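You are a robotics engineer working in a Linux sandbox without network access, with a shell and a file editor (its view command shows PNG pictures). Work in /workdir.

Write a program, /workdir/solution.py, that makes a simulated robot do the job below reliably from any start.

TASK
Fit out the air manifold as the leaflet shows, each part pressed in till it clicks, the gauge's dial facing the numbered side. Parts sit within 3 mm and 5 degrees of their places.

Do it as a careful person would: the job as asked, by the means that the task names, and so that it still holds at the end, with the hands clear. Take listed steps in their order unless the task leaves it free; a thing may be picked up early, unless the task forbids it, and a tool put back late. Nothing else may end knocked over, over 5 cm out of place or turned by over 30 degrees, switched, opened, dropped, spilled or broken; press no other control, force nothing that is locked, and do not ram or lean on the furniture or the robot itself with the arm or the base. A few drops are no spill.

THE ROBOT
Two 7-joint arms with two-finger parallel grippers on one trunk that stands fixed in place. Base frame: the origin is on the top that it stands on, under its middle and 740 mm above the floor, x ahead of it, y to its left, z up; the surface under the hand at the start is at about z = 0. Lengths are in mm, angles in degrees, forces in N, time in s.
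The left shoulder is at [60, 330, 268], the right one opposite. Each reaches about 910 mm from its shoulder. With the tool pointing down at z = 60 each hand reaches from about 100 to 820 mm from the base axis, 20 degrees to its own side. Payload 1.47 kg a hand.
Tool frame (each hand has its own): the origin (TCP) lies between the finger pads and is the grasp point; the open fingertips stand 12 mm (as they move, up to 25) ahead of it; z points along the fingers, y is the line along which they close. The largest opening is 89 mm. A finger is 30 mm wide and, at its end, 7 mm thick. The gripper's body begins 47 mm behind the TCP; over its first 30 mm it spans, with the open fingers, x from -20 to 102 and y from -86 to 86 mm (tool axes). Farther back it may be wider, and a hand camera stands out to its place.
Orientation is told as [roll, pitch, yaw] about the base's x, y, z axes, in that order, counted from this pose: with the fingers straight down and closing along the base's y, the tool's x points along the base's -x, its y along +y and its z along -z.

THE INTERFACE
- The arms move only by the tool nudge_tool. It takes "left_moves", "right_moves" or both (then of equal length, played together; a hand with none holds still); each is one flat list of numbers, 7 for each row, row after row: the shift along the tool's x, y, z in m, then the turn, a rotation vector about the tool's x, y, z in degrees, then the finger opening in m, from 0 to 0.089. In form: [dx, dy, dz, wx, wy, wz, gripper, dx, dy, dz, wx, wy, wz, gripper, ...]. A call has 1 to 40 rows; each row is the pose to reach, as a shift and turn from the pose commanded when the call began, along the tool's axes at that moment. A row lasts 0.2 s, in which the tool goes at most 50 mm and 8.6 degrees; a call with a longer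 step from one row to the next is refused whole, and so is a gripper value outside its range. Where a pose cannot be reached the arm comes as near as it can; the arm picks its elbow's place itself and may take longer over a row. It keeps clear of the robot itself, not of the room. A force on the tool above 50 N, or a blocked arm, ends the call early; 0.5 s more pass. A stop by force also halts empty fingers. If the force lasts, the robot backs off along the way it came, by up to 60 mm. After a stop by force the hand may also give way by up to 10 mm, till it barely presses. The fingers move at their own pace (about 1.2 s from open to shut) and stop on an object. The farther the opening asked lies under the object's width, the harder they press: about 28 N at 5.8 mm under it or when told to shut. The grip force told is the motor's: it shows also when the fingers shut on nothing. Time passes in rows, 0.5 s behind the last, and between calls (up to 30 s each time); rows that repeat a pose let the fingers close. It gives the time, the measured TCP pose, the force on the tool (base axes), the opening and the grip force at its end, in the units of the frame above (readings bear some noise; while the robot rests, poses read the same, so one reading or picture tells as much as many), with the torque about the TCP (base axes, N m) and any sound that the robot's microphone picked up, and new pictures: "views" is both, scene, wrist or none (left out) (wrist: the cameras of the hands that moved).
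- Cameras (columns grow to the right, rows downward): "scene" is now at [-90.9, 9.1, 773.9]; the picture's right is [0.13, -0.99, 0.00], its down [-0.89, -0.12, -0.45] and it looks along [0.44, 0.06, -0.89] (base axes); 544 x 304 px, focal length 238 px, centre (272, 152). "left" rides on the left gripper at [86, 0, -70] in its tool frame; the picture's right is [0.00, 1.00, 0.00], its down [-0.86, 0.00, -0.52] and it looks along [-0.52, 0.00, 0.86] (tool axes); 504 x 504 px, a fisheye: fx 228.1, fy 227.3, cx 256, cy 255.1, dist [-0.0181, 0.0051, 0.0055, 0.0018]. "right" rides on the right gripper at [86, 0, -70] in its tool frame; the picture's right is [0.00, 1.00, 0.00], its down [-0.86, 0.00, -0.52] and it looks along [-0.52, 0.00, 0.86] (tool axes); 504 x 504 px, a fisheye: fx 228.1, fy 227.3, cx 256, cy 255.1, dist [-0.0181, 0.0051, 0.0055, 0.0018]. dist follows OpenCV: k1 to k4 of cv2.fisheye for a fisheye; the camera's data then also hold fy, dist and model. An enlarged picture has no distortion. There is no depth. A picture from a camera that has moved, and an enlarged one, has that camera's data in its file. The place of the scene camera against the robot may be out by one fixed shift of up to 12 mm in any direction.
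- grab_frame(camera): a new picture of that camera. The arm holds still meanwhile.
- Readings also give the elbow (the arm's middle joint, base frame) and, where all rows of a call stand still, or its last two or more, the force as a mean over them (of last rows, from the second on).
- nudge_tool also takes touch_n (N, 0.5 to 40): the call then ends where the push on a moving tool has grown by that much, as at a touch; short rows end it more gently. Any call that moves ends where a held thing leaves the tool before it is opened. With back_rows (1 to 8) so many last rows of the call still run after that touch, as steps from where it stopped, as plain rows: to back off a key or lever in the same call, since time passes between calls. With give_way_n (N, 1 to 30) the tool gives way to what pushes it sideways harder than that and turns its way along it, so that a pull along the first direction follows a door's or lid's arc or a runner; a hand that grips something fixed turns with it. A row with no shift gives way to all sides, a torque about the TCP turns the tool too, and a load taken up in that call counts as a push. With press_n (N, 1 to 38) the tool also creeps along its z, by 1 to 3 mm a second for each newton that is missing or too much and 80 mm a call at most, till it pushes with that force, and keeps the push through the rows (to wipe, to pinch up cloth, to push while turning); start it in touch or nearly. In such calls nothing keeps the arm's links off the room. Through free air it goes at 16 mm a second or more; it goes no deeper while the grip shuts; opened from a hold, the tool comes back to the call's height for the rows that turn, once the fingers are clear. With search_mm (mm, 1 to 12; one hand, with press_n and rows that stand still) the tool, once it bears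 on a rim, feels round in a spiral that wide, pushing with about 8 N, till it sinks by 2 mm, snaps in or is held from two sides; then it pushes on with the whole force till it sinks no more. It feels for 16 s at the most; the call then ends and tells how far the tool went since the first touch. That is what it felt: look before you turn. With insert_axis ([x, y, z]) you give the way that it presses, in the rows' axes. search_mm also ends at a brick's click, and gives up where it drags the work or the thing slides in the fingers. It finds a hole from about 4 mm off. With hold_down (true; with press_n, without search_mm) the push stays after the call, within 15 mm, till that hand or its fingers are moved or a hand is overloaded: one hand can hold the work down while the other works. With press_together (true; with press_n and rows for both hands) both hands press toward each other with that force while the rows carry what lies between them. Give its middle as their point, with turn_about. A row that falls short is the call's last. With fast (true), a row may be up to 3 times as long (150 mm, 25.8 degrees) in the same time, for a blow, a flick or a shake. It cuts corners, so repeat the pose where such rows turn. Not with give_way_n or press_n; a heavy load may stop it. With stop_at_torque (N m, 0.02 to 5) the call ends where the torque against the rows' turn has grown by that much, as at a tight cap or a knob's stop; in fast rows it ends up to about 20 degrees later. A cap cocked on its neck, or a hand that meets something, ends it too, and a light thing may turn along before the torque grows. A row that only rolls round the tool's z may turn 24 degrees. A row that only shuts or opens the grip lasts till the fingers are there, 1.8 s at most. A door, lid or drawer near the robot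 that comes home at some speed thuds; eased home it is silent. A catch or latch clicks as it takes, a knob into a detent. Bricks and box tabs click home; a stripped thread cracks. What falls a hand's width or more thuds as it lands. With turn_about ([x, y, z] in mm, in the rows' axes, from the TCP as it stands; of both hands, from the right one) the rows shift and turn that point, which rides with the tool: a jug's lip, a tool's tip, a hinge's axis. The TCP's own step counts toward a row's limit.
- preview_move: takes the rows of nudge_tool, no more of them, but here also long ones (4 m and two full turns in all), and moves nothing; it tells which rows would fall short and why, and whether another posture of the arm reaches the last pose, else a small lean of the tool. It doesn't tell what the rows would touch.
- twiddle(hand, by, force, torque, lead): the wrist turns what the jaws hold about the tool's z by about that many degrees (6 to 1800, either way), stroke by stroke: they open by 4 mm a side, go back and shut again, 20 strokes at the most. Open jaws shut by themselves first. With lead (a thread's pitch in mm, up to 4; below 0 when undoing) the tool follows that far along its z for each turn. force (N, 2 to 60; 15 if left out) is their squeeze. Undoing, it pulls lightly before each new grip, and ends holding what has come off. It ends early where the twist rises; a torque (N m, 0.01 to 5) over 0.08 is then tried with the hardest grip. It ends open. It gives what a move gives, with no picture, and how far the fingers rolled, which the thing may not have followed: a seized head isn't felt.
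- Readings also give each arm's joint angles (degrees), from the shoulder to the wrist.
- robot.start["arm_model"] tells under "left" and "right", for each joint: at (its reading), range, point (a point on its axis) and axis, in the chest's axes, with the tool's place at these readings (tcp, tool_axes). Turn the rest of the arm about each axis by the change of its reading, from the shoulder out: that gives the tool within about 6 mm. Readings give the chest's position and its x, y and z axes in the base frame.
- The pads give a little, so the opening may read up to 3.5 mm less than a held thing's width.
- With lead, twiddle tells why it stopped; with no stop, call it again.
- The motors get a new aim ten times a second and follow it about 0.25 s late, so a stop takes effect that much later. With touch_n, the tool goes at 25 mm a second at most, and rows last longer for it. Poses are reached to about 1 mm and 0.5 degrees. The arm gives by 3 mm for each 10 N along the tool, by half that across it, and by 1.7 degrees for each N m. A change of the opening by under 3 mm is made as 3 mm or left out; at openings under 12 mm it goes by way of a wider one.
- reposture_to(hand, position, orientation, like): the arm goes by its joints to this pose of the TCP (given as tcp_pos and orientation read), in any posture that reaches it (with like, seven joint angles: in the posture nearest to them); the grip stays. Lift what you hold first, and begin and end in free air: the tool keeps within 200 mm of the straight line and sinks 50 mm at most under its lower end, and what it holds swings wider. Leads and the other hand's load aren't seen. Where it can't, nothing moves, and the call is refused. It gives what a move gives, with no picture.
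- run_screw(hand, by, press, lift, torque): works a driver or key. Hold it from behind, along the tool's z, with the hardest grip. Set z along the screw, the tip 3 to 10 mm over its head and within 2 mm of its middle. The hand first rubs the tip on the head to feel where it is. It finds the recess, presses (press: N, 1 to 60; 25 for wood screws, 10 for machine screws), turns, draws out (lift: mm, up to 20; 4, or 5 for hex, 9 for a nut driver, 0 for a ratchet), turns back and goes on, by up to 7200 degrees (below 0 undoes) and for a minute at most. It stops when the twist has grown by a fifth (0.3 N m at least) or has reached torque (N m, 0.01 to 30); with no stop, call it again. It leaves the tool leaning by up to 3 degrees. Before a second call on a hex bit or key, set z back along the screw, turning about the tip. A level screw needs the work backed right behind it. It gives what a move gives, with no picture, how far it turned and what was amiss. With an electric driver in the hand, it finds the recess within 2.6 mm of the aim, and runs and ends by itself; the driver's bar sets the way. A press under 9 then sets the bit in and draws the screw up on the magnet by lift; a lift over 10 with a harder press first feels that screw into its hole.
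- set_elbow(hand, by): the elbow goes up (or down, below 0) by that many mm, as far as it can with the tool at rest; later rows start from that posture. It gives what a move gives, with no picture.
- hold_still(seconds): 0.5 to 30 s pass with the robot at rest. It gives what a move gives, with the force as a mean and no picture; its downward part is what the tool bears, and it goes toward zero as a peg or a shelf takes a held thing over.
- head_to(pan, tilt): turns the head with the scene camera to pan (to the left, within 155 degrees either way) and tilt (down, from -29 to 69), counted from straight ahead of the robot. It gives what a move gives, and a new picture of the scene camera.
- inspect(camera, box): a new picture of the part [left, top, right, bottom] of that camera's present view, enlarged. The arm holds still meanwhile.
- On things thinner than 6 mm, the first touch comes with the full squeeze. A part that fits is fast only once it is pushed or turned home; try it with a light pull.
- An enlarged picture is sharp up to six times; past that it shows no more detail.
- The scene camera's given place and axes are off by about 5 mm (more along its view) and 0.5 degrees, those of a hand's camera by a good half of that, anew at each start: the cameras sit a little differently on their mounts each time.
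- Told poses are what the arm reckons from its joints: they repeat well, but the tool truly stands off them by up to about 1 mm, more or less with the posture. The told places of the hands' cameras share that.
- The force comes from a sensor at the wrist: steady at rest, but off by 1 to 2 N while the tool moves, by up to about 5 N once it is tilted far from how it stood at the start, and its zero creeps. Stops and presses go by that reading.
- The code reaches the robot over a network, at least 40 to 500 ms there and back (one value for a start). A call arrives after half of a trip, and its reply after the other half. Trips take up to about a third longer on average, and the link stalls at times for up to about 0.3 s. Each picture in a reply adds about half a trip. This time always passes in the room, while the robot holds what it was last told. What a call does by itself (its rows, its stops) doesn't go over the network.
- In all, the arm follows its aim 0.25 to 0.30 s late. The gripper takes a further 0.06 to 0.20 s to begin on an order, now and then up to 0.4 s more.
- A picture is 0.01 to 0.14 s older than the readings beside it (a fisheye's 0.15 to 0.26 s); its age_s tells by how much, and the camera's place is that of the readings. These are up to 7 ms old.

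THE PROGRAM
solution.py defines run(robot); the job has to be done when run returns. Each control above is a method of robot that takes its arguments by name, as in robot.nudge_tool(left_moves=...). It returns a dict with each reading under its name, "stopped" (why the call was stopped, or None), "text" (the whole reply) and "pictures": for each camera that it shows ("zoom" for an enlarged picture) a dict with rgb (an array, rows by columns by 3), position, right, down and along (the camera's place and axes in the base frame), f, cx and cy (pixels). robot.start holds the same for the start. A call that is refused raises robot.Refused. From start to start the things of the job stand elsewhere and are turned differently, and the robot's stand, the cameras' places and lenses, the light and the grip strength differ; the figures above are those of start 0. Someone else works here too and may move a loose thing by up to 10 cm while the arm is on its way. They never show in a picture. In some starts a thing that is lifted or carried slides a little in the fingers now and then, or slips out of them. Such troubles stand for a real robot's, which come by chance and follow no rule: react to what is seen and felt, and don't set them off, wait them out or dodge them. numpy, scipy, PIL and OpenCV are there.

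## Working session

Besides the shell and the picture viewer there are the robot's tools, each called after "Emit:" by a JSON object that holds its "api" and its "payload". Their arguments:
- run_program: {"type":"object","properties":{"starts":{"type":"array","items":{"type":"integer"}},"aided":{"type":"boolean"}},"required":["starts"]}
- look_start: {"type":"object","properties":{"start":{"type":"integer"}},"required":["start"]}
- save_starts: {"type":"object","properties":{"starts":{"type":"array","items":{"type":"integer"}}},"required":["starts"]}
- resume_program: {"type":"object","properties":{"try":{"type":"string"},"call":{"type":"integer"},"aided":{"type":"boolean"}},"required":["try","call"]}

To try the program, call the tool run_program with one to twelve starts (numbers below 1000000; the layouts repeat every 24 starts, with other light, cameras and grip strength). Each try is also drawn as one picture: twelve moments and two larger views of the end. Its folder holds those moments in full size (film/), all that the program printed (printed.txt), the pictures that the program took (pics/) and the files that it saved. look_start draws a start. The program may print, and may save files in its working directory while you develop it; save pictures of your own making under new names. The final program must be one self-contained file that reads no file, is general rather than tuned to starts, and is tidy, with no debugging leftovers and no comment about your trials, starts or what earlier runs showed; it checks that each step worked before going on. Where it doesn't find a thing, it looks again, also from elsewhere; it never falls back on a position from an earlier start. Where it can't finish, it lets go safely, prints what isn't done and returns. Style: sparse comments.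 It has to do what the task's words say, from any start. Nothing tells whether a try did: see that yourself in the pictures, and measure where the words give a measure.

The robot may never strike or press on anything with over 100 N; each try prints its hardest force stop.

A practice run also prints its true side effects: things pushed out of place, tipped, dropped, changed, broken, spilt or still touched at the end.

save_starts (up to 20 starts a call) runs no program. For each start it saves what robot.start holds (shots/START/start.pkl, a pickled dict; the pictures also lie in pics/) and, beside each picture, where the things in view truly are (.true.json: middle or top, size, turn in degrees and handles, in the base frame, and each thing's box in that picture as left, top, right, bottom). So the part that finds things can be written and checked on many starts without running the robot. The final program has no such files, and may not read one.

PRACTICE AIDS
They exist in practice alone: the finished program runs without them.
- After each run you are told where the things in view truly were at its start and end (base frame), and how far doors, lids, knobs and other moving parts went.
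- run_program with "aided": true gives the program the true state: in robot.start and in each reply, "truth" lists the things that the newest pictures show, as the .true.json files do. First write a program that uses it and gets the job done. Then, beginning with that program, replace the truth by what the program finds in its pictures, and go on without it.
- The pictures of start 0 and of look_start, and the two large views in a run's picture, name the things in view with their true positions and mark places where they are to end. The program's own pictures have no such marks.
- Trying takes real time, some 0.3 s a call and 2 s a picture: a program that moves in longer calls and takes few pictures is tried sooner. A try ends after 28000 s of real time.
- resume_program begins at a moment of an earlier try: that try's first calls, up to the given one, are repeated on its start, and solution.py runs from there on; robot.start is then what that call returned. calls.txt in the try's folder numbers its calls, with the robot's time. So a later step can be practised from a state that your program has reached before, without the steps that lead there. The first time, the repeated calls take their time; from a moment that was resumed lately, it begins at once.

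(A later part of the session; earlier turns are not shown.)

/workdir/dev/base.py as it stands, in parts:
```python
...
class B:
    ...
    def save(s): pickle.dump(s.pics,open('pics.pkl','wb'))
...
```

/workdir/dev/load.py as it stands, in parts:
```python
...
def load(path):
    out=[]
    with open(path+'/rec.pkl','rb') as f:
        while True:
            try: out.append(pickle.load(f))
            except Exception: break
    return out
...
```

```bash
cd /workdir && sed -n 1601,2020p solution.py
```

```text
    return np.array(poses).reshape(-1, 4, 4), np.array(costs)


class Job:
    def __init__(self, robot):
        self.robot, self.room = robot, Room()
        self.hands = [Hand(robot, name, self.room) for name in HANDS]
        self.hands[0].partner, self.hands[1].partner = self.hands[::-1]
        arms = [hand.arm for hand in self.hands]
        self.room.trunk, self.room.keep_out = trunk_boxes(arms), keep_out_boxes(arms)
        self.busy = None
        self.placed = False  # whether the present part stands in its port, yet to be pressed
        self.block_checked = False
        self.reaches = {}
        self.rounds = 0

    def use(self, hand):
        hand.partner.park()
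        self.busy = hand

    def visit(self, point, poses, costs, hands=None):
        """Brings one of the hands to one of the poses."""
        nearest = sorted(self.hands, key=lambda h: norm((h.arm.shoulder - point)[:2]) - 100 * (h is self.busy))
        for hand in hands or nearest:
            clear = box_gap(carried(poses, hand.tool_spheres()), self.room.boxes()) > 15 if len(poses) else []
            if np.isfinite(hand.prospect(poses[clear][:, None], costs[clear])):
                with excused():
                    self.use(hand)
                    hand.go(poses[clear][:, None], costs[clear])
                    return hand
        raise Trouble("no hand can look at that place")

    # Getting to know the room

    def bound_sides(self, work, free):
        """Takes the room to be free for so many mm on each side of the work, and where the arms began."""
        middles = [hand.side * (max(hand.span, hand.side * work + free) + 500) for hand in self.hands]
        self.room.walls = [slab(pose((0, y, 0)), 2000, 500, 0, 2000) for y in middles]
        for hand in self.hands:
            hand.choose_rests()

    def prepare(self):
        first = View(self.robot.start["pictures"]["scene"])
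        self.bound_sides(first.on_level(first.centre, 0)[1], 750)
        self.find_block(self.calibrate)
        self.bound_sides(self.room.middle, 850)
        self.measure_cards()
        self.survey()

    def wide_views(self):
        """Yields views of the whole table: the head's first, then the hands' from high up."""
        for pan, tilt in ((0, 62), (25, 55), (-25, 55)):
            for hand in self.hands:
                hand.park()
            view = View(hand.call("head_to", pan=pan, tilt=tilt)["pictures"]["scene"])
            if pan:
                hand.call("head_to", pan=0, tilt=62)
            yield view
        for place in np.array([(300, y, 0.0) for y in (150, 450, -150)]):
            with excused():
                hand = self.visit(place, *viewpoints(self.room, place, 440, (0, 15), (15,)))
                yield hand.mask(hand.look(place, 300))

    def find_block(self, measure):
        for view in self.wide_views():
            for _, rough in block_places(view)[:2]:
                with excused():
                    return measure(rough)
        raise Trouble("the manifold block is nowhere to be seen")

    def calibrate(self, rough):
        """Each hand turns about its own axis over the block, which shows how its camera sits."""
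        sightings, top = [], apply(rough, BLOCK_TOP * EZ)
        for hand in sorted(self.hands, key=lambda h: -norm(h.arm.shoulder - top)):
            ways, costs = [], []
            for lean in (0, 20, 35):
                aside = turn(np.cross(EZ, unit((hand.arm.shoulder - top) * (1, 1, 0))) * lean)
                for first in range(0, 360, 45):
                    sweep = [(200, yaw) for yaw in range(0, 181, 30)] + [(170, 180), (140, 180)]
                    sweep += [(110, yaw) for yaw in range(180, -1, -30)]
                    ways.append([pose(top + far * aside[:, 2], aside @ tool_down(first + yaw)) for far, yaw in sweep])
                    costs.append(lean / 10)
            self.use(hand)
            tints = []
            for T in ways[hand.go(ways, costs)][::3]:
                hand.slide(T)
                view = hand.mask(hand.look(top, 115))
                seen, score = fit_block(view, rough, 12 if sightings else 35)
                if score > 0.45 and (not sightings or seen[:3, 0] @ rough[:3, 0] > 0):
                    sightings.append((hand.name, hand.T, view, seen))
                    rough = flat(seen)
                elif not sightings:
                    raise Trouble("that is not the block")
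                tints.append(view.tint)
            hand.tint = np.median(tints, 0)
        corrections, self.room.block = calibrate(sightings)
        for hand in self.hands:
            hand.correction = corrections.get(hand.name, hand.correction)
        self.room.middle = self.room.block[1, 3]

    def measure_block(self, rough):
        top = apply(rough, BLOCK_TOP * EZ)
        self.room.block = rough
        hand = self.visit(top, *viewpoints(self.room, top, 300, (0, 15), (15,)))
        view = hand.mask(hand.look(top, 125))
        seen, score = max((fit_block(view, rough @ pose(R=turn(EZ * flip)), 30, self.room.block_bodies())
                           for flip in (0, 180)), key=lambda f: f[1])
        if score < 0.45:
            raise Trouble("that is not the block")
        self.room.block = flat(seen)

    def measure_cards(self):
        """Measures the leaflets behind the work from pairs of pictures, so that the hands can go near them."""
        points = []
        for y in self.room.middle + np.array([330, 0, -330]):
            target = np.array([480, y, 0])
            turns = [turn(EY * -20) @ tool_down(yaw, 15) for yaw in (135, 225, 45, -45, 160, 200, 20, -20)]
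            poses = np.array([pose(target - R @ (CAMERA[:3, 3] + 490 * SIGHT), R) for R in turns])
            hand = self.visit(target, poses, np.array([0, 0, 0, 0, 4, 4, 4, 4]))
            views = [hand.mask(hand.look(target, 380))]
            hand.slide(hand.aim @ pose((0, 55 * np.sign(-hand.aim[0, 1]), 0)))
            views.append(hand.mask(hand.look(target, 380)))
            points.append(stereo(*views))
        cards = standing_cards(np.vstack(points))
        if cards:
            self.room.cards = cards + [slab(pose((1115, 0, 0)), 500, 2000, 0, 280)]
            self.room.cards += unmeasured_cards(self.room.middle + 2520) + unmeasured_cards(self.room.middle - 2520)

    def survey(self, wanted=None, near=None):
        """Looks over the table from above, from other places each time, till a wanted part newly shows."""
        if self.rounds > 60:
            raise Trouble("the table has been searched often enough")
        room, offset = self.room, ((0, 0), (-60, 110), (45, -110))[self.rounds % 3]
        self.rounds += 1
        places = [np.array([x + offset[0], room.middle + y + offset[1], 0.0])
                  for x, y in ((390, 240), (140, 240), (140, 0), (390, 0), (390, -240), (140, -240))]
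        if near is not None:
            places = [near * (1, 1, 0)] + sorted(places, key=lambda p: norm(p - near))
        for place in places:
            try:
                hand = self.visit(place, *viewpoints(room, place, 420, (0, 15), (15,)))
            except Trouble:
                continue
            view = hand.mask(hand.look(place, 185))
            found = [part for kind in ([wanted] if wanted else KINDS)
                     for part in room.find(view, kind, place, 210, 2.0, FALLEN if wanted else RESTING)]
            known = [part.middle() for part in room.loose if part.score > part.kind.sure]
            room.loose = distinct(room.loose + found)
            room.note_clutter(view, place, 170)
            if not wanted:
                room.first_views.append(view)
            elif any(part.score > part.kind.sure + 0.05 + 0.08 * room.misses(part)
                     and all(norm(part.middle() - p) > 20 for p in known) for part in found):
                break
        if not wanted:
            room.note_boards()
            room.note_kit()

    # Picking up

    def inserts(self, hand, number):
        """Whether the hand reaches a port from straight above."""
        port = self.room.port(number, 130)
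        key = (hand.name, *np.round(port[:2, 3] / 15))
        if key not in self.reaches:
            ways = [[pose(port[:3, 3] + z * EZ, axes(-EZ, side * port[:3, 0])) for z in (40, -65)] for side in (1, -1)]
            self.reaches[key] = hand.prospect(ways, [0, 0]) < 14
        return self.reaches[key]

    def grasp_ways(self, hand, part, number, seen):
        useful = {"head": self.inserts(hand, number), "stem": self.inserts(hand.partner, number), "move": False}
        families = [end_grasps(part) if abs(part.T[2, 2]) > 0.75 else side_grasps(part)]
        if seen and part.kind is not GAUGE:
            families.append(tight_grasps(part))
        grasps = []
        for family in families:
            family = [g if useful[g.use] else g._replace(cost=g.cost + 14, use="move")
                      for g in free_grasps(family, part, self.room, seen)]
            family.sort(key=lambda g: g.cost)
            grasps += family[:50] + family[50::max(1, len(family) // 60)]
        return grasps, [[lifted(hand, g.T, g.opening), g.T] for g in grasps]

    def grasp_cost(self, hand, part, number, seen):
        grasps, ways = self.grasp_ways(hand, part, number, seen)
        return hand.prospect(ways, [g.cost for g in grasps]) + 8 * part.balked.count(hand.name)

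    def look_closely(self, hand, part, leans):
        """Returns a near view of a part's place, and the parts of its own or a like kind in it, the best first."""
        room, place = self.room, part.middle()
        poses, costs = viewpoints(room, place, 225, leans)
        if part.kind is GAUGE and abs(part.T[2, 1]) < 0.5:
            poses, costs = viewpoints(room, place, 225, (38,))
            costs += 30 * (1 - np.abs(unit((apply(poses, CAMERA[:3, 3][None])[:, 0] - place)[:, :2]) @ part.T[:2, 1]))
        view = self.visit(place, poses, costs, [hand, hand.partner]).look(place, 58)
        rivals = [kind for kind in (LARGE, SMALL) if part.kind in (LARGE, SMALL)] or [part.kind]
        found = []
        for half, effort in ((30, RESTING), (55, FALLEN), (30, LEANING)):
            found = distinct(found + [p for kind in rivals for p in room.find(view, kind, place, half, 1.2, effort)])
            if any(p.kind is part.kind and p.score > p.kind.sure + 0.06 for p in found):
                break
        return view, found

    def examine(self, hand, part):
        """Looks closely at a part, from aside too if glare leaves doubt; returns the view, and the part as it lies."""
        room, place, slanted = self.room, part.middle(), self.room.misses(part) % 2
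        view, found = self.look_closely(hand, part, (25, 35) if slanted else (0, 12, 24))
        if found and not slanted and 0.22 < found[0].score < part.kind.sure + 0.06:
            with excused():
                other = self.look_closely(self.busy, part, (25, 35))
                if other[1] and other[1][0].score > found[0].score:
                    view, found = other
        room.loose.remove(part)
        found = [p for p in found if p.plausible()]
        mine = [p for p in found if p.kind is part.kind]
        room.loose = distinct([p for p in room.loose if all(norm(p.middle() - f.middle()) > 10 for f in found)] + found)
        if not mine or mine[0] not in room.loose:
            room.note_clutter(view, place, 55)
            room.missed.append(part)
            text = f"the {part.kind.name} is not where it was seen"
            raise Lost(text, place) if part.score > part.kind.sure else Trouble(text)
        if abs(mine[0].T[2, 2]) > 0.75:
            mine[0].T = close_fit([view], part.kind, [mine[0].T], (1, 1, 0.1, 1, 1, 1)).T
        mine[0].spoiled, mine[0].balked, mine[0].doubts = part.spoiled, part.balked, part.doubts
        room.note_clutter(view, place, 55, mine[0])
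        room.follow_boards(view)
        return view, mine[0]

    def pick(self, part, number):
        """Picks a part up with the hand and hold that best suit its port."""
        hand = min(self.hands, key=lambda h: self.grasp_cost(h, part, number, False) - 2 * (h is self.busy))
        above, part = self.examine(hand, part)
        if part.kind is GAUGE and abs(unit(above.eye - part.middle()) @ part.T[:3, 1]) < 0.35:
            above, part = self.examine(hand, part)  # seen edge on, its dial might face either way
        part.T = straightened(part)
        costs = {h: self.grasp_cost(h, part, number, True) - 4 * (h is self.busy) for h in self.hands}
        hand = min(costs, key=costs.get)
        if not np.isfinite(costs[hand]):
            part.score *= 0.8
            raise Trouble(f"no hand can take the {part.kind.name} where it lies")
        views = [above] * (hand is self.busy)
        self.use(hand)
        grasps, ways = self.grasp_ways(hand, part, number, True)
        hand.grip(grasps[0].opening)
        part.balked.append(hand.name)
        index = hand.go(ways, [g.cost for g in grasps])
        part.balked.pop()
        grasp, before = grasps[index], part.T

        hand.grip(grasp.opening)
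        view = hand.mask(hand.look(part.middle(), part.kind.length / 2 + 12))
        ray = unit(above.eye - part.middle())
        offsets = np.vstack([grid(2.4, 2.4, 1.2) + z * ray for z in np.arange(-6, 19, 1.2)])
        tries = [T for _, T in search(view, part.kind.bodies, [part.T], offsets, 1.2, 3)]
        again = close_fit(views + [view], part.kind, tries + [part.T], (2, 2, 2, 4, 4, 4))
        if again.lowest() < 0.5:
            again = fit(views + [view], part.kind, [shifted(again.T, -again.lowest() * ray)], (2, 2, 0.1, 1, 1, 2))
        across = axes(again.middle() - view.eye, view.T[:3, 0]).T[:2]
        again.T, score = refine([view], part.kind.bodies, again.T, np.hstack([0.5 * across, 0 * across]), 0.8)
        if score < 0.33 - 0.06 * part.doubts:
            part.doubts += 1
            raise Trouble(f"the {part.kind.name} has moved")
        part.T = straightened(again)
        turned = turn_vector(part.T[:3, :3] @ before[:3, :3].T)
        planned = apply(before, part.kind.middle)
        change = np.r_[part.middle() - planned, turned if grasp.use == "head" else turned * EZ]
        target = nudged(grasp.T, change, planned)
        tips = apply(target, finger_spheres(grasp.width)[:, :3])[:, 2].min()
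        target = shifted(target, EZ * max(0, 2.3 - tips))

        part.spoiled.append(target)
        clear = max(8, apply(part.T, part.kind.skin)[:, 2].max() + 8 - tips, 30 - tips)
        out = (ways[index][0] - grasp.T)[:3, 3]
        hand.slide(shifted(target, out * clear / out[2]))
        short = hand.feel(target, 5)
        if short > 2.5:
            raise Trouble(f"the fingers met something beside the {part.kind.name}")
        hand.take(part.kind, part.T, grasp.width)
        hand.load.use, hand.load.taken = grasp.use, hand.T[:3, :3]
        self.room.loose.remove(part)
        hand.withdraw(lifted(hand, hand.aim))

    def look_in_hand(self, hand):
        """Finds how the part sits between the fingers now; returns the view, told in the tool frame."""
        part = hand.load
        view = hand.look(apply(hand.T, part.middle()), part.kind.length / 2 + 14, hand.T)
        offsets = np.vstack([grid(12, 12, 1.2)[:, (0, 2, 1)] + aside * EY for aside in (-1.2, 0, 1.2)])
        part.T = held_pose(view, part, hand.width, offsets, lambda T: T, 1.2, hand.T[2, :3])
        return view

    # Changing the hold

    def hand_over(self, giver):
        """The other hand takes the part by its head, along its axis."""
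        taker, kind = giver.partner, giver.load.kind
        self.look_in_hand(giver)
        stations = [(np.array([x, y, z], float), turn(EZ * azimuth) @ np.array([0, taker.side * np.cos(a), np.sin(a)]))
                    for x in (280, 360) for y in (-90, 0, 90) for z in (150, 220) for azimuth in (-25, 0, 25)
                    for a in np.radians((0, 25, 50))]
        ways, costs, chosen = [], [], []
        for point, axis in stations:
            R = swing(giver.load.T[:3, 2], axis)
            for roll in range(0, 360, 30):
                T = pose(R=turn(axis * roll) @ R)
                T = shifted(T, point - apply(T, giver.load.middle()))
                if T[2, 2] < 0.1 and T[0, 2] > -0.45 and T[1, 2] * giver.side < 0.2:
                    ways.append([T])
                    costs.append((point[2] - 150) / 40 + 2 * T[2, 2])
        ways, costs = np.array(ways), np.array(costs)
        clear = giver.tool_gap(ways[:, 0]) > 18
        ways, costs = ways[clear], costs[clear]
        best = {}
        for plan in giver.postures(ways, costs, seeds=3):
            best.setdefault(plan.way, plan)
        for way in list(best)[:40]:
            offers, risks = self.offers(taker, giver, ways[way, 0])
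            plans = taker.postures(offers, risks, best[way].q, seeds=3)
            if plans:
                chosen.append((best[way].cost + plans[0].cost, way))
        if not chosen:
            raise Trouble("the hands cannot meet")
        first = [way for _, way in sorted(chosen)[:3]]
        giver.go(ways[first], np.arange(len(first)) * 3)
        self.look_in_hand(giver)
        taker.grip(kind.width + 14)
        offers, risks = self.offers(taker, giver, giver.T)
        target = offers[taker.go(offers, risks)][1]

        planned = giver.T @ giver.load.T
        view = taker.look(apply(planned, kind.middle), kind.length / 2 + 14)
        across = axes(apply(planned, kind.middle) - view.eye, view.T[:3, 0]).T
        tries = [planned] + [T for _, T in search(view, kind.bodies, [planned], grid(3, 3, 0.6) @ across, 0.8, 2)]
        freedom = np.hstack([across * np.array([[1.5], [1.5], [0.2]]), np.zeros((3, 3))])
        T, score = max((refine([view], kind.bodies, T, freedom, 0.8) for T in tries), key=lambda f: f[1])
        T = T if score > 0.4 else planned
        target = T @ inverse(planned) @ target
        taker.slide(target @ pose((0, 0, kind.hold - kind.length - 6)))
        short = taker.feel(target, 4)
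        if short > 4:
            raise Trouble("the hands touched before the part was between the fingers")
        taker.take(kind, T, kind.width)
        taker.load.use, taker.refuge = "head", None
        giver.let_go(6)
        giver.withdraw(giver.aim @ pose((0, 0, -60)))

    def offers(self, taker, giver, T):
        """The taker's ways to the part's head while the giver's tool is at this pose."""
        kind, held = giver.load.kind, T @ giver.load.T
        across = held[:3, 0] if kind is GAUGE else T[:3, 1]
        opening = kind.width + 14
        ways, risks = [], []
        for roll in (0, 180) if kind is GAUGE else (0, 90, 180, 270):
            R = axes(-held[:3, 2], across) @ turn(EZ * roll)
            target = pose(apply(held, EZ * kind.hold) - tip_depth(kind.width) * R[:, 2], R)
            way = np.array([target @ pose((0, 0, kind.hold - kind.length - 30)), target])
            spheres = carried(way, taker.tool_spheres(opening))
            gap = min(sphere_gap(spheres, carried(T[None], PALM)).min(), box_gap(spheres, self.room.boxes()).min(),
                      sphere_gap(spheres[:, :len(PALM)], carried(T[None], finger_spheres(giver.width + 13))).min())
            if gap > 8:
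                ways.append(way)
                risks.append(max(0, 30 - gap) / 3 + 3 * (roll % 180 > 0))
        return ways, risks

    def bare_spots(self, hand):
        """Yields, spot by spot, ways to set the held part down as it was taken up, and their costs."""
        room, kind = self.room, hand.load.kind
        held = hand.load.taken @ hand.load.T[:3, :3]

        def upward(rest):
            return rest[2, :3] if kind is GAUGE else unit(held[2] * (1, 1, 0)) * norm(rest[2, :2]) + rest[2, 2] * EZ

        rest = max(kind.rests[:-1] + kind.upsets + [pose()], key=lambda T: upward(T) @ held[2])
        level = swing(held @ upward(rest), EZ) @ held
        level = pose(apply(rest, kind.middle)[2] * EZ - level @ kind.middle, level)
        spots = grid(190, 420, 12) + (270, room.middle / 2, 0)
        turns = np.array([pose(R=turn(EZ * yaw)) @ level for yaw in range(0, 360, 30)])
        outline = apply(turns, np.linspace(0, kind.length, 5)[:, None] * EZ)
        space = room.elbow_room(spots[:, None, None] + outline).min(2) - kind.solids[-1][0]
        costs = np.maximum(0, 28 - space) + (norm(spots - (280, 0, 0)) / 40)[:, None] + np.where(space < 10, np.inf, 0)
        for _ in range(14):
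            index = costs.min(1).argmin()
            options = np.flatnonzero(costs[index] < min(costs[index].min() + 6, np.inf))
            tools = shifted(pose(), spots[index]) @ turns[options] @ inverse(hand.load.T)
            good = box_gap(carried(tools, hand.tool_spheres()), room.things()) > 8 if len(tools) else []
            ways, own = [[lifted(hand, T), T] for T in tools[good]], costs[index, options[good]]
            costs[norm(spots - spots[index]) < 40] = np.inf
            if hand.prospect(ways, own - own.min(initial=99)) < 14:
                yield ways, own

    def put_down(self, hand, number=None):
        """Sets the held part on a bare spot, if it can where it is easy to take up in the way that its port needs."""
        self.use(hand)
        self.look_in_hand(hand)
        load, chosen = hand.load, None
        for ways, costs in self.bare_spots(hand):
            there, hand.load = Part(load.kind, ways[0][1] @ load.T), None
            handy = not number or min(self.grasp_cost(h, there, number, False) for h in self.hands) < 14
            hand.load = load
            if handy or not chosen:
                chosen = ways, costs
            if handy:
                break
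        if not chosen:
            raise Trouble(f"there is no bare spot for the {load.kind.name}")
        low = chosen[0][hand.go(*chosen)][1]
        hand.slide(shifted(low, 22 * EZ))
        short = hand.feel(shifted(low, -4 * EZ), 3)
        if short > 12:
            self.room.mark_clutter(apply(hand.T, load.middle()), 30)
            raise Trouble(f"the spot for the {load.kind.name} is not bare")
        self.room.loose.append(Part(load.kind, hand.T @ load.T))
        hand.let_go()
        hand.withdraw(lifted(hand, hand.aim))

    # Fitting

    def look_at_port(self, hand, number):
        """Finds the block again from where the hand is; False if it is not where it was."""
        room = self.room
        view = hand.mask(hand.look(room.port(number, BLOCK_TOP + 8)[:3, 3], 52))
        if hand.load:
```

Emit:
{"api": "run_program", "payload": {"starts": [18,19,20]}}

```text
start 18: the program ran to its end; ended at 1247 s after 771 calls; force stops 0; side effects: none; picture: runs/040_start18/film.png
truly, at the start (base frame, mm): red manifold block middle [316.0, 364.0, 19.0], turned -93.0 degrees; large brass cartridge middle [163.0, 416.0, 12.0], turned -68.0 degrees; blue release collet middle [181.0, 68.0, 9.0], turned -113.0 degrees; large brass cartridge middle [439.0, 391.0, 12.0], turned 18.0 degrees; blue release collet middle [417.0, 337.0, 9.0], turned -25.0 degrees; small brass cartridge middle [442.0, 610.0, 12.0], turned -56.0 degrees; orange release collet middle [226.0, 671.0, 9.0], turned 93.0 degrees; large brass cartridge middle [123.0, 572.0, 12.0], turned 114.0 degrees; blue release collet middle [453.0, 178.0, 9.0], turned -107.0 degrees; small brass cartridge middle [411.0, 529.0, 12.0], turned -23.0 degrees; orange release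 collet middle [406.0, 245.0, 9.0], turned 160.0 degrees; push-in hose tail middle [270.0, 84.0, 9.0], turned 92.0 degrees; push-in hose tail middle [459.0, 30.0, 9.0], turned 27.0 degrees; yellow blanking stopper middle [428.0, 456.0, 10.0], turned -67.0 degrees; sintered bronze silencer middle [149.0, 632.0, 8.0], turned -92.0 degrees; black pressure gauge middle [108.0, 210.0, 10.0], turned 95.0 degrees
truly, at the end (base frame, mm): red manifold block middle [316.0, 364.0, 19.0], turned -93.0 degrees; large brass cartridge middle [318.0, 402.0, 36.0], turned 124.0 degrees; blue release collet middle [318.0, 402.0, 47.0], turned 64.0 degrees; large brass cartridge middle [320.0, 441.0, 36.0], turned -45.0 degrees; blue release collet middle [320.0, 441.0, 47.0], turned -87.0 degrees; small brass cartridge middle [312.0, 282.0, 36.0], turned -133.0 degrees; orange release collet middle [312.0, 282.0, 47.0], turned -85.0 degrees; large brass cartridge middle [314.0, 322.0, 36.0], turned 78.0 degrees; blue release collet middle [314.0, 322.0, 47.0], turned -125.0 degrees; small brass cartridge middle [316.0, 362.0, 36.0], turned -101.0 degrees; orange release collet middle [316.0, 362.0, 47.0], turned -144.0 degrees; push-in hose tail middle [330.0, 60.0, 9.0], turned 61.0 degrees; push-in hose tail middle [320.0, 441.0, 58.0], turned 165.0 degrees; yellow blanking stopper middle [318.0, 402.0, 53.0], turned 177.0 degrees; sintered bronze silencer middle [149.0, 632.0, 8.0], turned -92.0 degrees; black pressure gauge middle [108.0, 210.0, 10.0], turned 95.0 degrees
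Stopped: no hold on the hose tail would do.
Not done: the hose tail in port 4.
Not done: the silencer in port 5.
Not done: the gauge in port 3.

start 19: the program ran to its end; ended at 1287 s after 758 calls; force stops 0; side effects: none; picture: runs/040_start19/film.png
truly, at the start (base frame, mm): red manifold block middle [326.0, 190.0, 19.0], turned -91.0 degrees; large brass cartridge middle [105.0, 147.0, 12.0], turned 14.0 degrees; blue release collet middle [421.0, 239.0, 9.0], turned -16.0 degrees; large brass cartridge middle [163.0, 197.0, 12.0], turned -32.0 degrees; blue release collet middle [429.0, 88.0, 9.0], turned -125.0 degrees; small brass cartridge middle [57.0, 249.0, 12.0], turned 61.0 degrees; orange release collet middle [227.0, 71.0, 9.0], turned -107.0 degrees; large brass cartridge middle [93.0, 404.0, 12.0], turned -13.0 degrees; blue release collet middle [428.0, 2.0, 9.0], turned -153.0 degrees; small brass cartridge middle [167.0, 262.0, 12.0], turned -23.0 degrees; orange release collet middle [169.0, 100.0, 9.0], turned -35.0 degrees; push-in hose tail middle [414.0, 180.0, 9.0], turned -63.0 degrees; push-in hose tail middle [378.0, -120.0, 9.0], turned -111.0 degrees; yellow blanking stopper middle [449.0, -172.0, 10.0], turned 31.0 degrees; sintered bronze silencer middle [429.0, 354.0, 8.0], turned 167.0 degrees; black pressure gauge middle [147.0, -12.0, 10.0], turned -17.0 degrees
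truly, at the end (base frame, mm): red manifold block middle [325.0, 189.0, 19.0], turned -91.0 degrees; large brass cartridge middle [325.0, 146.0, 36.0], turned -48.0 degrees; blue release collet middle [325.0, 146.0, 47.0], turned -92.0 degrees; large brass cartridge middle [326.0, 226.0, 36.0], turned -104.0 degrees; blue release collet middle [326.0, 226.0, 47.0], turned 159.0 degrees; small brass cartridge middle [325.0, 186.0, 36.0], turned -135.0 degrees; orange release collet middle [325.0, 106.0, 47.0], turned -108.0 degrees; large brass cartridge middle [326.0, 266.0, 36.0], turned 18.0 degrees; blue release collet middle [326.0, 266.0, 47.0], turned -32.0 degrees; small brass cartridge middle [325.0, 106.0, 36.0], turned -100.0 degrees; orange release collet middle [325.0, 186.0, 47.0], turned -142.0 degrees; push-in hose tail middle [325.0, 146.0, 58.0], turned 173.0 degrees; push-in hose tail middle [326.0, 266.0, 58.0], turned 145.0 degrees; yellow blanking stopper middle [326.0, 226.0, 53.0], turned 179.0 degrees; sintered bronze silencer middle [325.0, 106.0, 57.0], turned 88.0 degrees; black pressure gauge middle [325.0, 186.0, 69.0], turned -91.0 degrees

start 20: the program ran to its end; ended at 1340 s after 826 calls; force stops 0; side effects: none; picture: runs/040_start20/film.png
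truly, at the start (base frame, mm): red manifold block middle [320.0, 373.0, 19.0], turned -92.0 degrees; large brass cartridge middle [400.0, 499.0, 12.0], turned -7.0 degrees; blue release collet middle [419.0, 391.0, 9.0], turned -5.0 degrees; large brass cartridge middle [468.0, 664.0, 12.0], turned -112.0 degrees; blue release collet middle [152.0, 420.0, 9.0], turned 109.0 degrees; orange release collet middle [145.0, 594.0, 9.0], turned -171.0 degrees; large brass cartridge middle [392.0, 286.0, 12.0], turned 9.0 degrees; small brass cartridge middle [421.0, 230.0, 12.0], turned 125.0 degrees; orange release collet middle [382.0, 81.0, 9.0], turned 137.0 degrees; push-in hose tail middle [426.0, 115.0, 9.0], turned 46.0 degrees; push-in hose tail middle [157.0, 266.0, 9.0], turned 5.0 degrees; yellow blanking stopper middle [254.0, 78.0, 10.0], turned -175.0 degrees; sintered bronze silencer middle [116.0, 529.0, 8.0], turned -115.0 degrees; black pressure gauge middle [114.0, 174.0, 37.0], turned 24.0 degrees; air manifold leaflet middle [568.0, 316.0, 133.0], turned -85.0 degrees; heavy fork contact middle [352.0, -12.0, 24.0], turned -68.0 degrees
truly, at the end (base frame, mm): red manifold block middle [320.0, 371.0, 19.0], turned -92.0 degrees; large brass cartridge middle [323.0, 449.0, 36.0], turned -70.0 degrees; blue release collet middle [323.0, 449.0, 47.0], turned -63.0 degrees; large brass cartridge middle [319.0, 329.0, 36.0], turned -114.0 degrees; blue release collet middle [322.0, 409.0, 47.0], turned 77.0 degrees; small brass cartridge middle [320.0, 369.0, 36.0], turned -133.0 degrees; orange release collet middle [318.0, 289.0, 47.0], turned 21.0 degrees; large brass cartridge middle [322.0, 409.0, 36.0], turned -38.0 degrees; small brass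 cartridge middle [318.0, 289.0, 36.0], turned -57.0 degrees; orange release collet middle [320.0, 369.0, 47.0], turned 150.0 degrees; push-in hose tail middle [319.0, 329.0, 58.0], turned -169.0 degrees; push-in hose tail middle [323.0, 449.0, 58.0], turned 165.0 degrees; yellow blanking stopper middle [322.0, 409.0, 53.0], turned 179.0 degrees; sintered bronze silencer middle [318.0, 289.0, 57.0], turned 87.0 degrees; black pressure gauge middle [320.0, 369.0, 69.0], turned -92.0 degrees; amber clear cover middle [226.0, -235.0, 32.0], turned -90.0 degrees
```

```bash
cd /workdir && wc -l runs/040_start18/calls.txt; cat dev/calls.py; python3 dev/calls.py 040_start18 520 775 | sed 's/  */ /g' | cut -c1-150
```

```text
764 runs/040_start18/calls.txt
exec(open('/workdir/dev/lib.py').read())
rec=load('runs/'+sys.argv[1]); np.set_printoptions(precision=1)
for i in range(int(sys.argv[2]),min(len(rec),int(sys.argv[3])+1)):
    n,k,r,_=rec[i]
    if isinstance(r,str): print(i,n,'REFUSED',r[:100]); continue
    h=k.get('hand') or ('left' if 'left_moves' in k else 'right' if 'right_moves' in k else None)
    if not h or h+'_tcp_pos' not in r: print(i,n); continue
    rows=np.array(k.get(h+'_moves',[0]*7)).reshape(-1,7)
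    extra=[l[:130] for l in r['text'].split('\n') if not l.startswith(('left','right','time','chest','head '))]
    print(i,n[:5],h[0],len(rows),rows[-1]*[1000,1000,1000,1,1,1,1000],*[f'{a}={b}' for a,b in k.items() if a.endswith('_n')],'->',np.array(r[h+'_tcp_pos']),np.array(r[h+'_orientation']),np.array(r[h+'_force']),r[h+'_grip_width'],*extra)Traceback (most recent call last):
  File "/workdir/dev/calls.py", line 2, in <module>
    rec=load('runs/'+sys.argv[1]); np.set_printoptions(precision=1)
  File "/workdir/dev/load.py", line 7, in load
    with open(path+'/rec.pkl','rb') as f:
         ~~~~^^^^^^^^^^^^^^^^^^^^^^
FileNotFoundError: [Errno 2] No such file or directory: 'runs/040_start18/rec.pkl'
```

View /workdir/runs/040_start18/film.png

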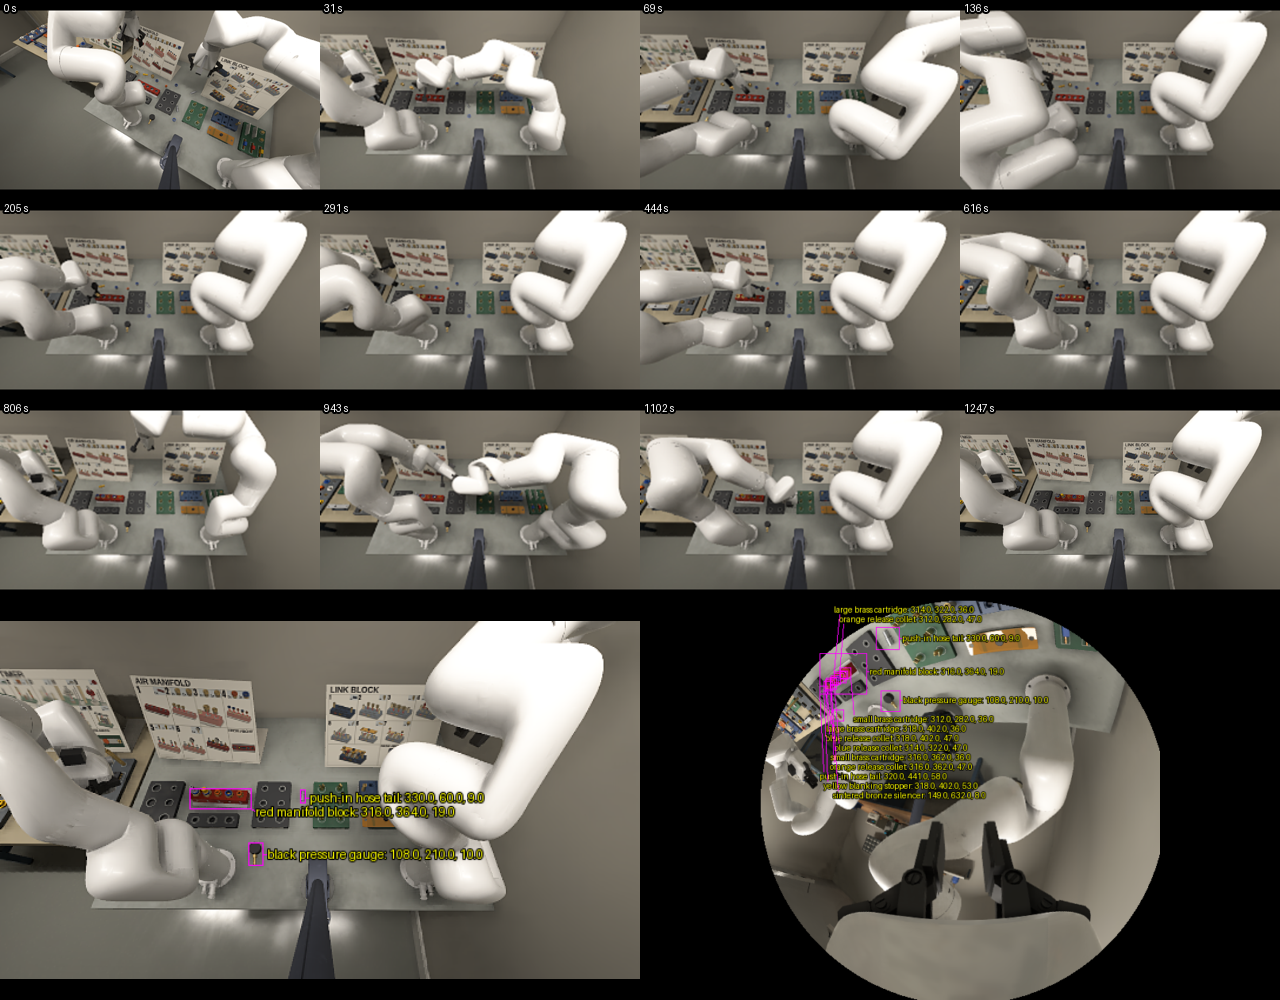

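```bash
cd /workdir && awk 'NR>=560' runs/040_start18/calls.txt | cut -c1-170 | head -210
```

```text
560 958.3 s nudge_tool
561 959.8 s nudge_tool
562 963.0 s nudge_tool
563 964.4 s nudge_tool
564 965.6 s nudge_tool
565 967.7 s nudge_tool
566 968.7 s nudge_tool
567 970.4 s nudge_tool
568 972.2 s nudge_tool
569 974.1 s nudge_tool
570 975.1 s nudge_tool
571 976.1 s nudge_tool
572 979.0 s reposture_to
573 980.4 s reposture_to
574 980.5 s inspect
575 985.1 s nudge_tool
576 987.4 s reposture_to
577 987.5 s preview_move
578 988.7 s nudge_tool
579 988.8 s inspect
580 990.6 s nudge_tool
581 992.8 s nudge_tool
582 994.4 s nudge_tool
583 996.1 s nudge_tool
584 996.1 s inspect
585 997.0 s inspect
586 999.1 s reposture_to
587 999.2 s preview_move
588 1000.6 s nudge_tool
589 1002.7 s nudge_tool
590 1004.1 s nudge_tool
591 1005.6 s nudge_tool
592 1007.6 s reposture_to
593 1007.7 s inspect
594 1011.9 s nudge_tool
595 1013.4 s reposture_to
596 1013.4 s preview_move
597 1014.7 s nudge_tool
598 1014.8 s inspect
599 1016.6 s nudge_tool
600 1018.8 s nudge_tool
601 1020.6 s nudge_tool
602 1022.3 s nudge_tool
603 1022.3 s inspect
604 1023.4 s inspect
605 1025.4 s reposture_to
606 1025.5 s preview_move
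607 1026.9 s nudge_tool
608 1029.1 s nudge_tool
609 1030.5 s nudge_tool
610 1031.9 s nudge_tool
611 1034.0 s reposture_to
612 1034.0 s inspect
613 1038.8 s nudge_tool
614 1040.3 s reposture_to
615 1040.4 s preview_move
616 1041.6 s nudge_tool
617 1041.7 s inspect
618 1043.6 s nudge_tool
619 1045.8 s nudge_tool
620 1047.9 s nudge_tool
621 1049.5 s nudge_tool
622 1049.6 s inspect
623 1050.6 s inspect
624 1052.6 s reposture_to
625 1052.7 s preview_move
626 1054.1 s nudge_tool
627 1056.3 s nudge_tool
628 1058.0 s nudge_tool
629 1059.4 s nudge_tool
630 1061.5 s reposture_to
631 1061.6 s inspect
632 1066.4 s nudge_tool
633 1067.8 s reposture_to
634 1068.0 s preview_move
635 1069.2 s nudge_tool
636 1069.3 s inspect
637 1071.2 s nudge_tool
638 1073.4 s nudge_tool
639 1075.3 s nudge_tool
640 1076.9 s nudge_tool
641 1077.0 s inspect
642 1078.0 s inspect
643 1079.8 s reposture_to
644 1079.9 s preview_move
645 1081.3 s nudge_tool
646 1083.6 s nudge_tool
647 1085.0 s nudge_tool
648 1086.6 s nudge_tool
649 1088.5 s reposture_to
650 1088.5 s inspect
651 1093.1 s nudge_tool
652 1094.6 s reposture_to
653 1094.7 s preview_move
654 1095.9 s nudge_tool
655 1096.0 s inspect
656 1097.9 s nudge_tool
657 1100.2 s nudge_tool
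658 1101.8 s nudge_tool
659 1103.4 s nudge_tool
660 1103.5 s inspect
661 1104.5 s inspect
662 1106.2 s reposture_to
663 1106.3 s preview_move
664 1107.7 s nudge_tool
665 1110.0 s nudge_tool
666 1111.8 s nudge_tool
667 1113.2 s nudge_tool
668 1115.2 s reposture_to
669 1115.3 s inspect
670 1119.6 s nudge_tool
671 1121.0 s reposture_to
672 1121.1 s preview_move
673 1122.3 s nudge_tool
674 1122.4 s inspect
675 1124.3 s nudge_tool
676 1126.6 s nudge_tool
677 1128.2 s nudge_tool
678 1129.8 s nudge_tool
679 1129.9 s inspect
680 1130.8 s inspect
681 1132.7 s reposture_to
682 1132.8 s preview_move
683 1134.2 s nudge_tool
684 1136.4 s nudge_tool
685 1137.8 s nudge_tool
686 1139.2 s nudge_tool
687 1141.1 s reposture_to
688 1141.2 s inspect
689 1145.7 s nudge_tool
690 1147.1 s reposture_to
691 1147.2 s preview_move
692 1148.4 s nudge_tool
693 1148.5 s inspect
694 1150.3 s nudge_tool
695 1152.5 s nudge_tool
696 1154.3 s nudge_tool
697 1156.0 s nudge_tool
698 1156.1 s inspect
699 1157.0 s inspect
700 1158.7 s reposture_to
701 1158.8 s preview_move
702 1160.2 s nudge_tool
703 1162.5 s nudge_tool
704 1164.1 s nudge_tool
705 1165.5 s nudge_tool
706 1167.3 s reposture_to
707 1167.4 s inspect
708 1171.6 s nudge_tool
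709 1173.0 s reposture_to
710 1173.1 s preview_move
711 1174.3 s nudge_tool
712 1174.4 s inspect
713 1176.2 s nudge_tool
714 1178.5 s nudge_tool
715 1180.1 s nudge_tool
716 1181.7 s nudge_tool
717 1181.8 s inspect
718 1182.7 s inspect
719 1184.5 s reposture_to
720 1184.6 s preview_move
721 1186.0 s nudge_tool
722 1188.3 s nudge_tool
723 1189.7 s nudge_tool
724 1191.1 s nudge_tool
725 1193.0 s reposture_to
726 1193.0 s inspect
727 1197.2 s nudge_tool
728 1198.6 s reposture_to
729 1198.7 s preview_move
730 1200.0 s nudge_tool
731 1200.1 s inspect
732 1201.8 s nudge_tool
733 1204.1 s nudge_tool
734 1205.7 s nudge_tool
735 1207.4 s nudge_tool
736 1207.5 s inspect
737 1208.3 s inspect
738 1210.1 s reposture_to
739 1210.2 s preview_move
740 1211.6 s nudge_tool
741 1213.9 s nudge_tool
742 1215.3 s nudge_tool
743 1216.8 s nudge_tool
744 1218.8 s reposture_to
745 1218.9 s inspect
746 1223.1 s nudge_tool
747 1224.5 s reposture_to
748 1224.6 s preview_move
749 1225.9 s nudge_tool
750 1226.0 s inspect
751 1227.8 s nudge_tool
752 1230.0 s nudge_tool
753 1231.6 s nudge_tool
754 1233.2 s nudge_tool
755 1233.3 s inspect
756 1234.2 s inspect
757 1235.9 s reposture_to
758 1236.0 s preview_move
759 1237.4 s nudge_tool
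760 1239.7 s nudge_tool
761 1241.1 s nudge_tool
762 1242.5 s nudge_tool
763 1244.6 s reposture_to
764 1246.7 s reposture_to
```

```bash
cd /workdir && ls runs/040_start18/pics | tail -24 | tr '\n' ' '; python3 - <<'E'
import glob
from PIL import Image
fs=sorted(glob.glob('/workdir/runs/040_start18/pics/*_zoom.png'))
fs=[f for f in fs if 575<int(f.split('/')[-1][:3])<640][:12]
print([f.split('/')[-1] for f in fs])
W=Image.new('RGB',(4*330,3*330))
for i,f in enumerate(fs): W.paste(Image.open(f).resize((330,330)),(i%4*330,i//4*330))
W.save('/tmp/b.png')
E
```

```text
769_zoom.json 769_zoom.png 774_zoom.json 774_zoom.png 779_zoom.json 779_zoom.png 780_zoom.json 780_zoom.png 788_zoom.json 788_zoom.png 793_zoom.json 793_zoom.png 798_zoom.json 798_zoom.png 799_zoom.json 799_zoom.png 807_zoom.json 807_zoom.png 813_zoom.json 813_zoom.png 818_zoom.json 818_zoom.png 819_zoom.json 819_zoom.png ['584_zoom.png', '589_zoom.png', '594_zoom.png', '596_zoom.png', '601_zoom.png', '613_zoom.png', '614_zoom.png', '632_zoom.png', '637_zoom.png']
```

View /tmp/b.png

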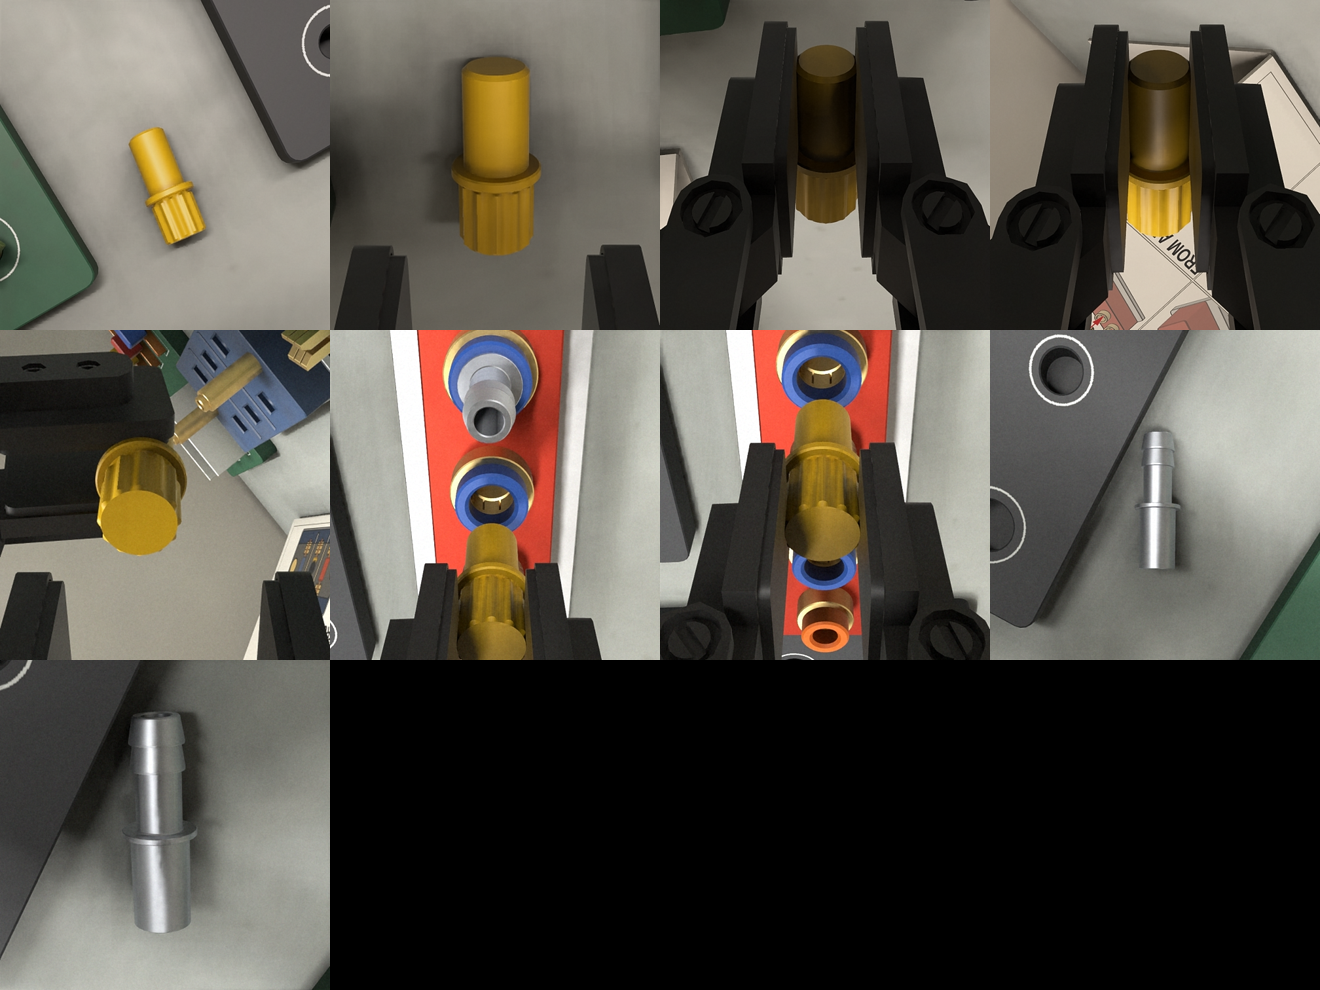

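```bash
cd /workdir && python3 - <<'E'
import glob,json
from PIL import Image
fs=sorted(glob.glob('/workdir/runs/040_start18/pics/*_zoom.png'))
fs=[f for f in fs if 637<int(f.split('/')[-1][:3])<700][:12]
for f in fs:
    j=json.load(open(f[:-3]+'json')); print(f.split('/')[-1], {k:j[k] for k in ('position','along') })
W=Image.new('RGB',(4*330,3*330))
for i,f in enumerate(fs): W.paste(Image.open(f).resize((330,330)),(i%4*330,i//4*330))
W.save('/tmp/b.png')
E
dev/mk.sh; cat dev/main1.py; sed -n 335,410p src/f_job.py
```

```text
643_zoom.png {'position': [327.9, 115.5, 175.8], 'along': [-0.4544, -0.2495, -0.8552]}
644_zoom.png {'position': [327.9, 115.6, 175.5], 'along': [-0.4544, -0.2493, -0.8552]}
652_zoom.png {'position': [282.0, 62.2, 234.5], 'along': [-0.275, 0.0008, -0.9614]}
657_zoom.png {'position': [345.9, 60.9, 169.1], 'along': [-0.5164, 0.0098, -0.8563]}
662_zoom.png {'position': [345.9, 60.1, 176.3], 'along': [-0.5172, 0.0149, -0.8557]}
663_zoom.png {'position': [345.8, 60.1, 176.1], 'along': [-0.5171, 0.0149, -0.8557]}
671_zoom.png {'position': [282.0, 60.8, 233.7], 'along': [-0.2768, 0.003, -0.9609]}
676_zoom.png {'position': [346.8, 61.8, 169.1], 'along': [-0.5168, -0.0058, -0.8561]}
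682_zoom.png {'position': [346.4, 59.4, 175.9], 'along': [-0.5187, 0.0107, -0.855]}
683_zoom.png {'position': [346.3, 59.5, 175.6], 'along': [-0.5186, 0.0108, -0.855]}
691_zoom.png {'position': [281.9, 61.2, 233.0], 'along': [-0.2793, -0.0031, -0.9602]}
696_zoom.png {'position': [347.1, 61.0, 169.4], 'along': [-0.514, -0.003, -0.8578]}


BEGUN = time.time(); real_run = run
def run(robot):
    rec=Rec(robot)
    try: real_run(rec)
    except Exception: log(traceback.format_exc())
    log('end',round(time.time()-BEGUN),rec.last['time'],rec.n)
    # Changing the hold

    def hand_over(self, giver):
        """The other hand takes the part by its head, along its axis."""
        taker, kind = giver.partner, giver.load.kind
        self.look_in_hand(giver)
        stations = [(np.array([x, y, z], float), turn(EZ * azimuth) @ np.array([0, taker.side * np.cos(a), np.sin(a)]))
                    for x in (280, 360) for y in (-90, 0, 90) for z in (150, 220) for azimuth in (-25, 0, 25)
                    for a in np.radians((0, 25, 50))]
        ways, costs, chosen = [], [], []
        for point, axis in stations:
            R = swing(giver.load.T[:3, 2], axis)
            for roll in range(0, 360, 30):
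                T = pose(R=turn(axis * roll) @ R)
                T = shifted(T, point - apply(T, giver.load.middle()))
                if T[2, 2] < 0.1 and T[0, 2] > -0.45 and T[1, 2] * giver.side < 0.2:
                    ways.append([T])
                    costs.append((point[2] - 150) / 40 + 2 * T[2, 2])
        ways, costs = np.array(ways), np.array(costs)
        clear = giver.tool_gap(ways[:, 0]) > 18
        ways, costs = ways[clear], costs[clear]
        best = {}
        for plan in giver.postures(ways, costs, seeds=3):
            best.setdefault(plan.way, plan)
        for way in list(best)[:40]:
            offers, risks = self.offers(taker, giver, ways[way, 0])
            plans = taker.postures(offers, risks, best[way].q, seeds=3)
            if plans:
                chosen.append((best[way].cost + plans[0].cost, way))
        if not chosen:
            raise Trouble("the hands cannot meet")
        first = [way for _, way in sorted(chosen)[:3]]
        giver.go(ways[first], np.arange(len(first)) * 3)
        self.look_in_hand(giver)
        taker.grip(kind.width + 14)
        offers, risks = self.offers(taker, giver, giver.T)
        target = offers[taker.go(offers, risks)][1]
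        log("meet", giver.T[:3, 3], giver.T[:3, 2], target[:3, 2], sorted(chosen)[0])  #DEV

        planned = giver.T @ giver.load.T
        view = taker.look(apply(planned, kind.middle), kind.length / 2 + 14)
        across = axes(apply(planned, kind.middle) - view.eye, view.T[:3, 0]).T
        tries = [planned] + [T for _, T in search(view, kind.bodies, [planned], grid(3, 3, 0.6) @ across, 0.8, 2)]
        freedom = np.hstack([across * np.array([[1.5], [1.5], [0.2]]), np.zeros((3, 3))])
        T, score = max((refine([view], kind.bodies, T, freedom, 0.8) for T in tries), key=lambda f: f[1])
        log("taker", (T - planned)[:3, 3] @ taker.T[:3, :3], round(score, 2), true(kind, apply(T, kind.middle)))  #DEV
        T = T if score > 0.4 else planned
        target = T @ inverse(planned) @ target
        taker.slide(target @ pose((0, 0, kind.hold - kind.length - 6)))
        short = taker.feel(target, 4)
        log("   in", short, taker.T[:3, 3] - target[:3, 3], taker.force)  #DEV
        if short > 4:
            raise Trouble("the hands touched before the part was between the fingers")
        taker.take(kind, T, kind.width)
        taker.load.use, taker.refuge = "head", None
        giver.let_go(6)
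        giver.withdraw(giver.aim @ pose((0, 0, -60)))

    def offers(self, taker, giver, T):
        """The taker's ways to the part's head while the giver's tool is at this pose."""
        kind, held = giver.load.kind, T @ giver.load.T
        across = held[:3, 0] if kind is GAUGE else T[:3, 1]
        opening = kind.width + 14
        ways, risks = [], []
        for roll in (0, 180) if kind is GAUGE else (0, 90, 180, 270):
            R = axes(-held[:3, 2], across) @ turn(EZ * roll)
            target = pose(apply(held, EZ * kind.hold) - tip_depth(kind.width) * R[:, 2], R)
            way = np.array([target @ pose((0, 0, kind.hold - kind.length - 30)), target])
            spheres = carried(way, taker.tool_spheres(opening))
            gap = min(sphere_gap(spheres, carried(T[None], PALM)).min(), box_gap(spheres, self.room.boxes()).min(),
                      sphere_gap(spheres[:, :len(PALM)], carried(T[None], finger_spheres(giver.width + 13))).min())
            if gap > 8:
                ways.append(way)
                risks.append(max(0, 30 - gap) / 3 + 3 * (roll % 180 > 0))
        return ways, risks
```

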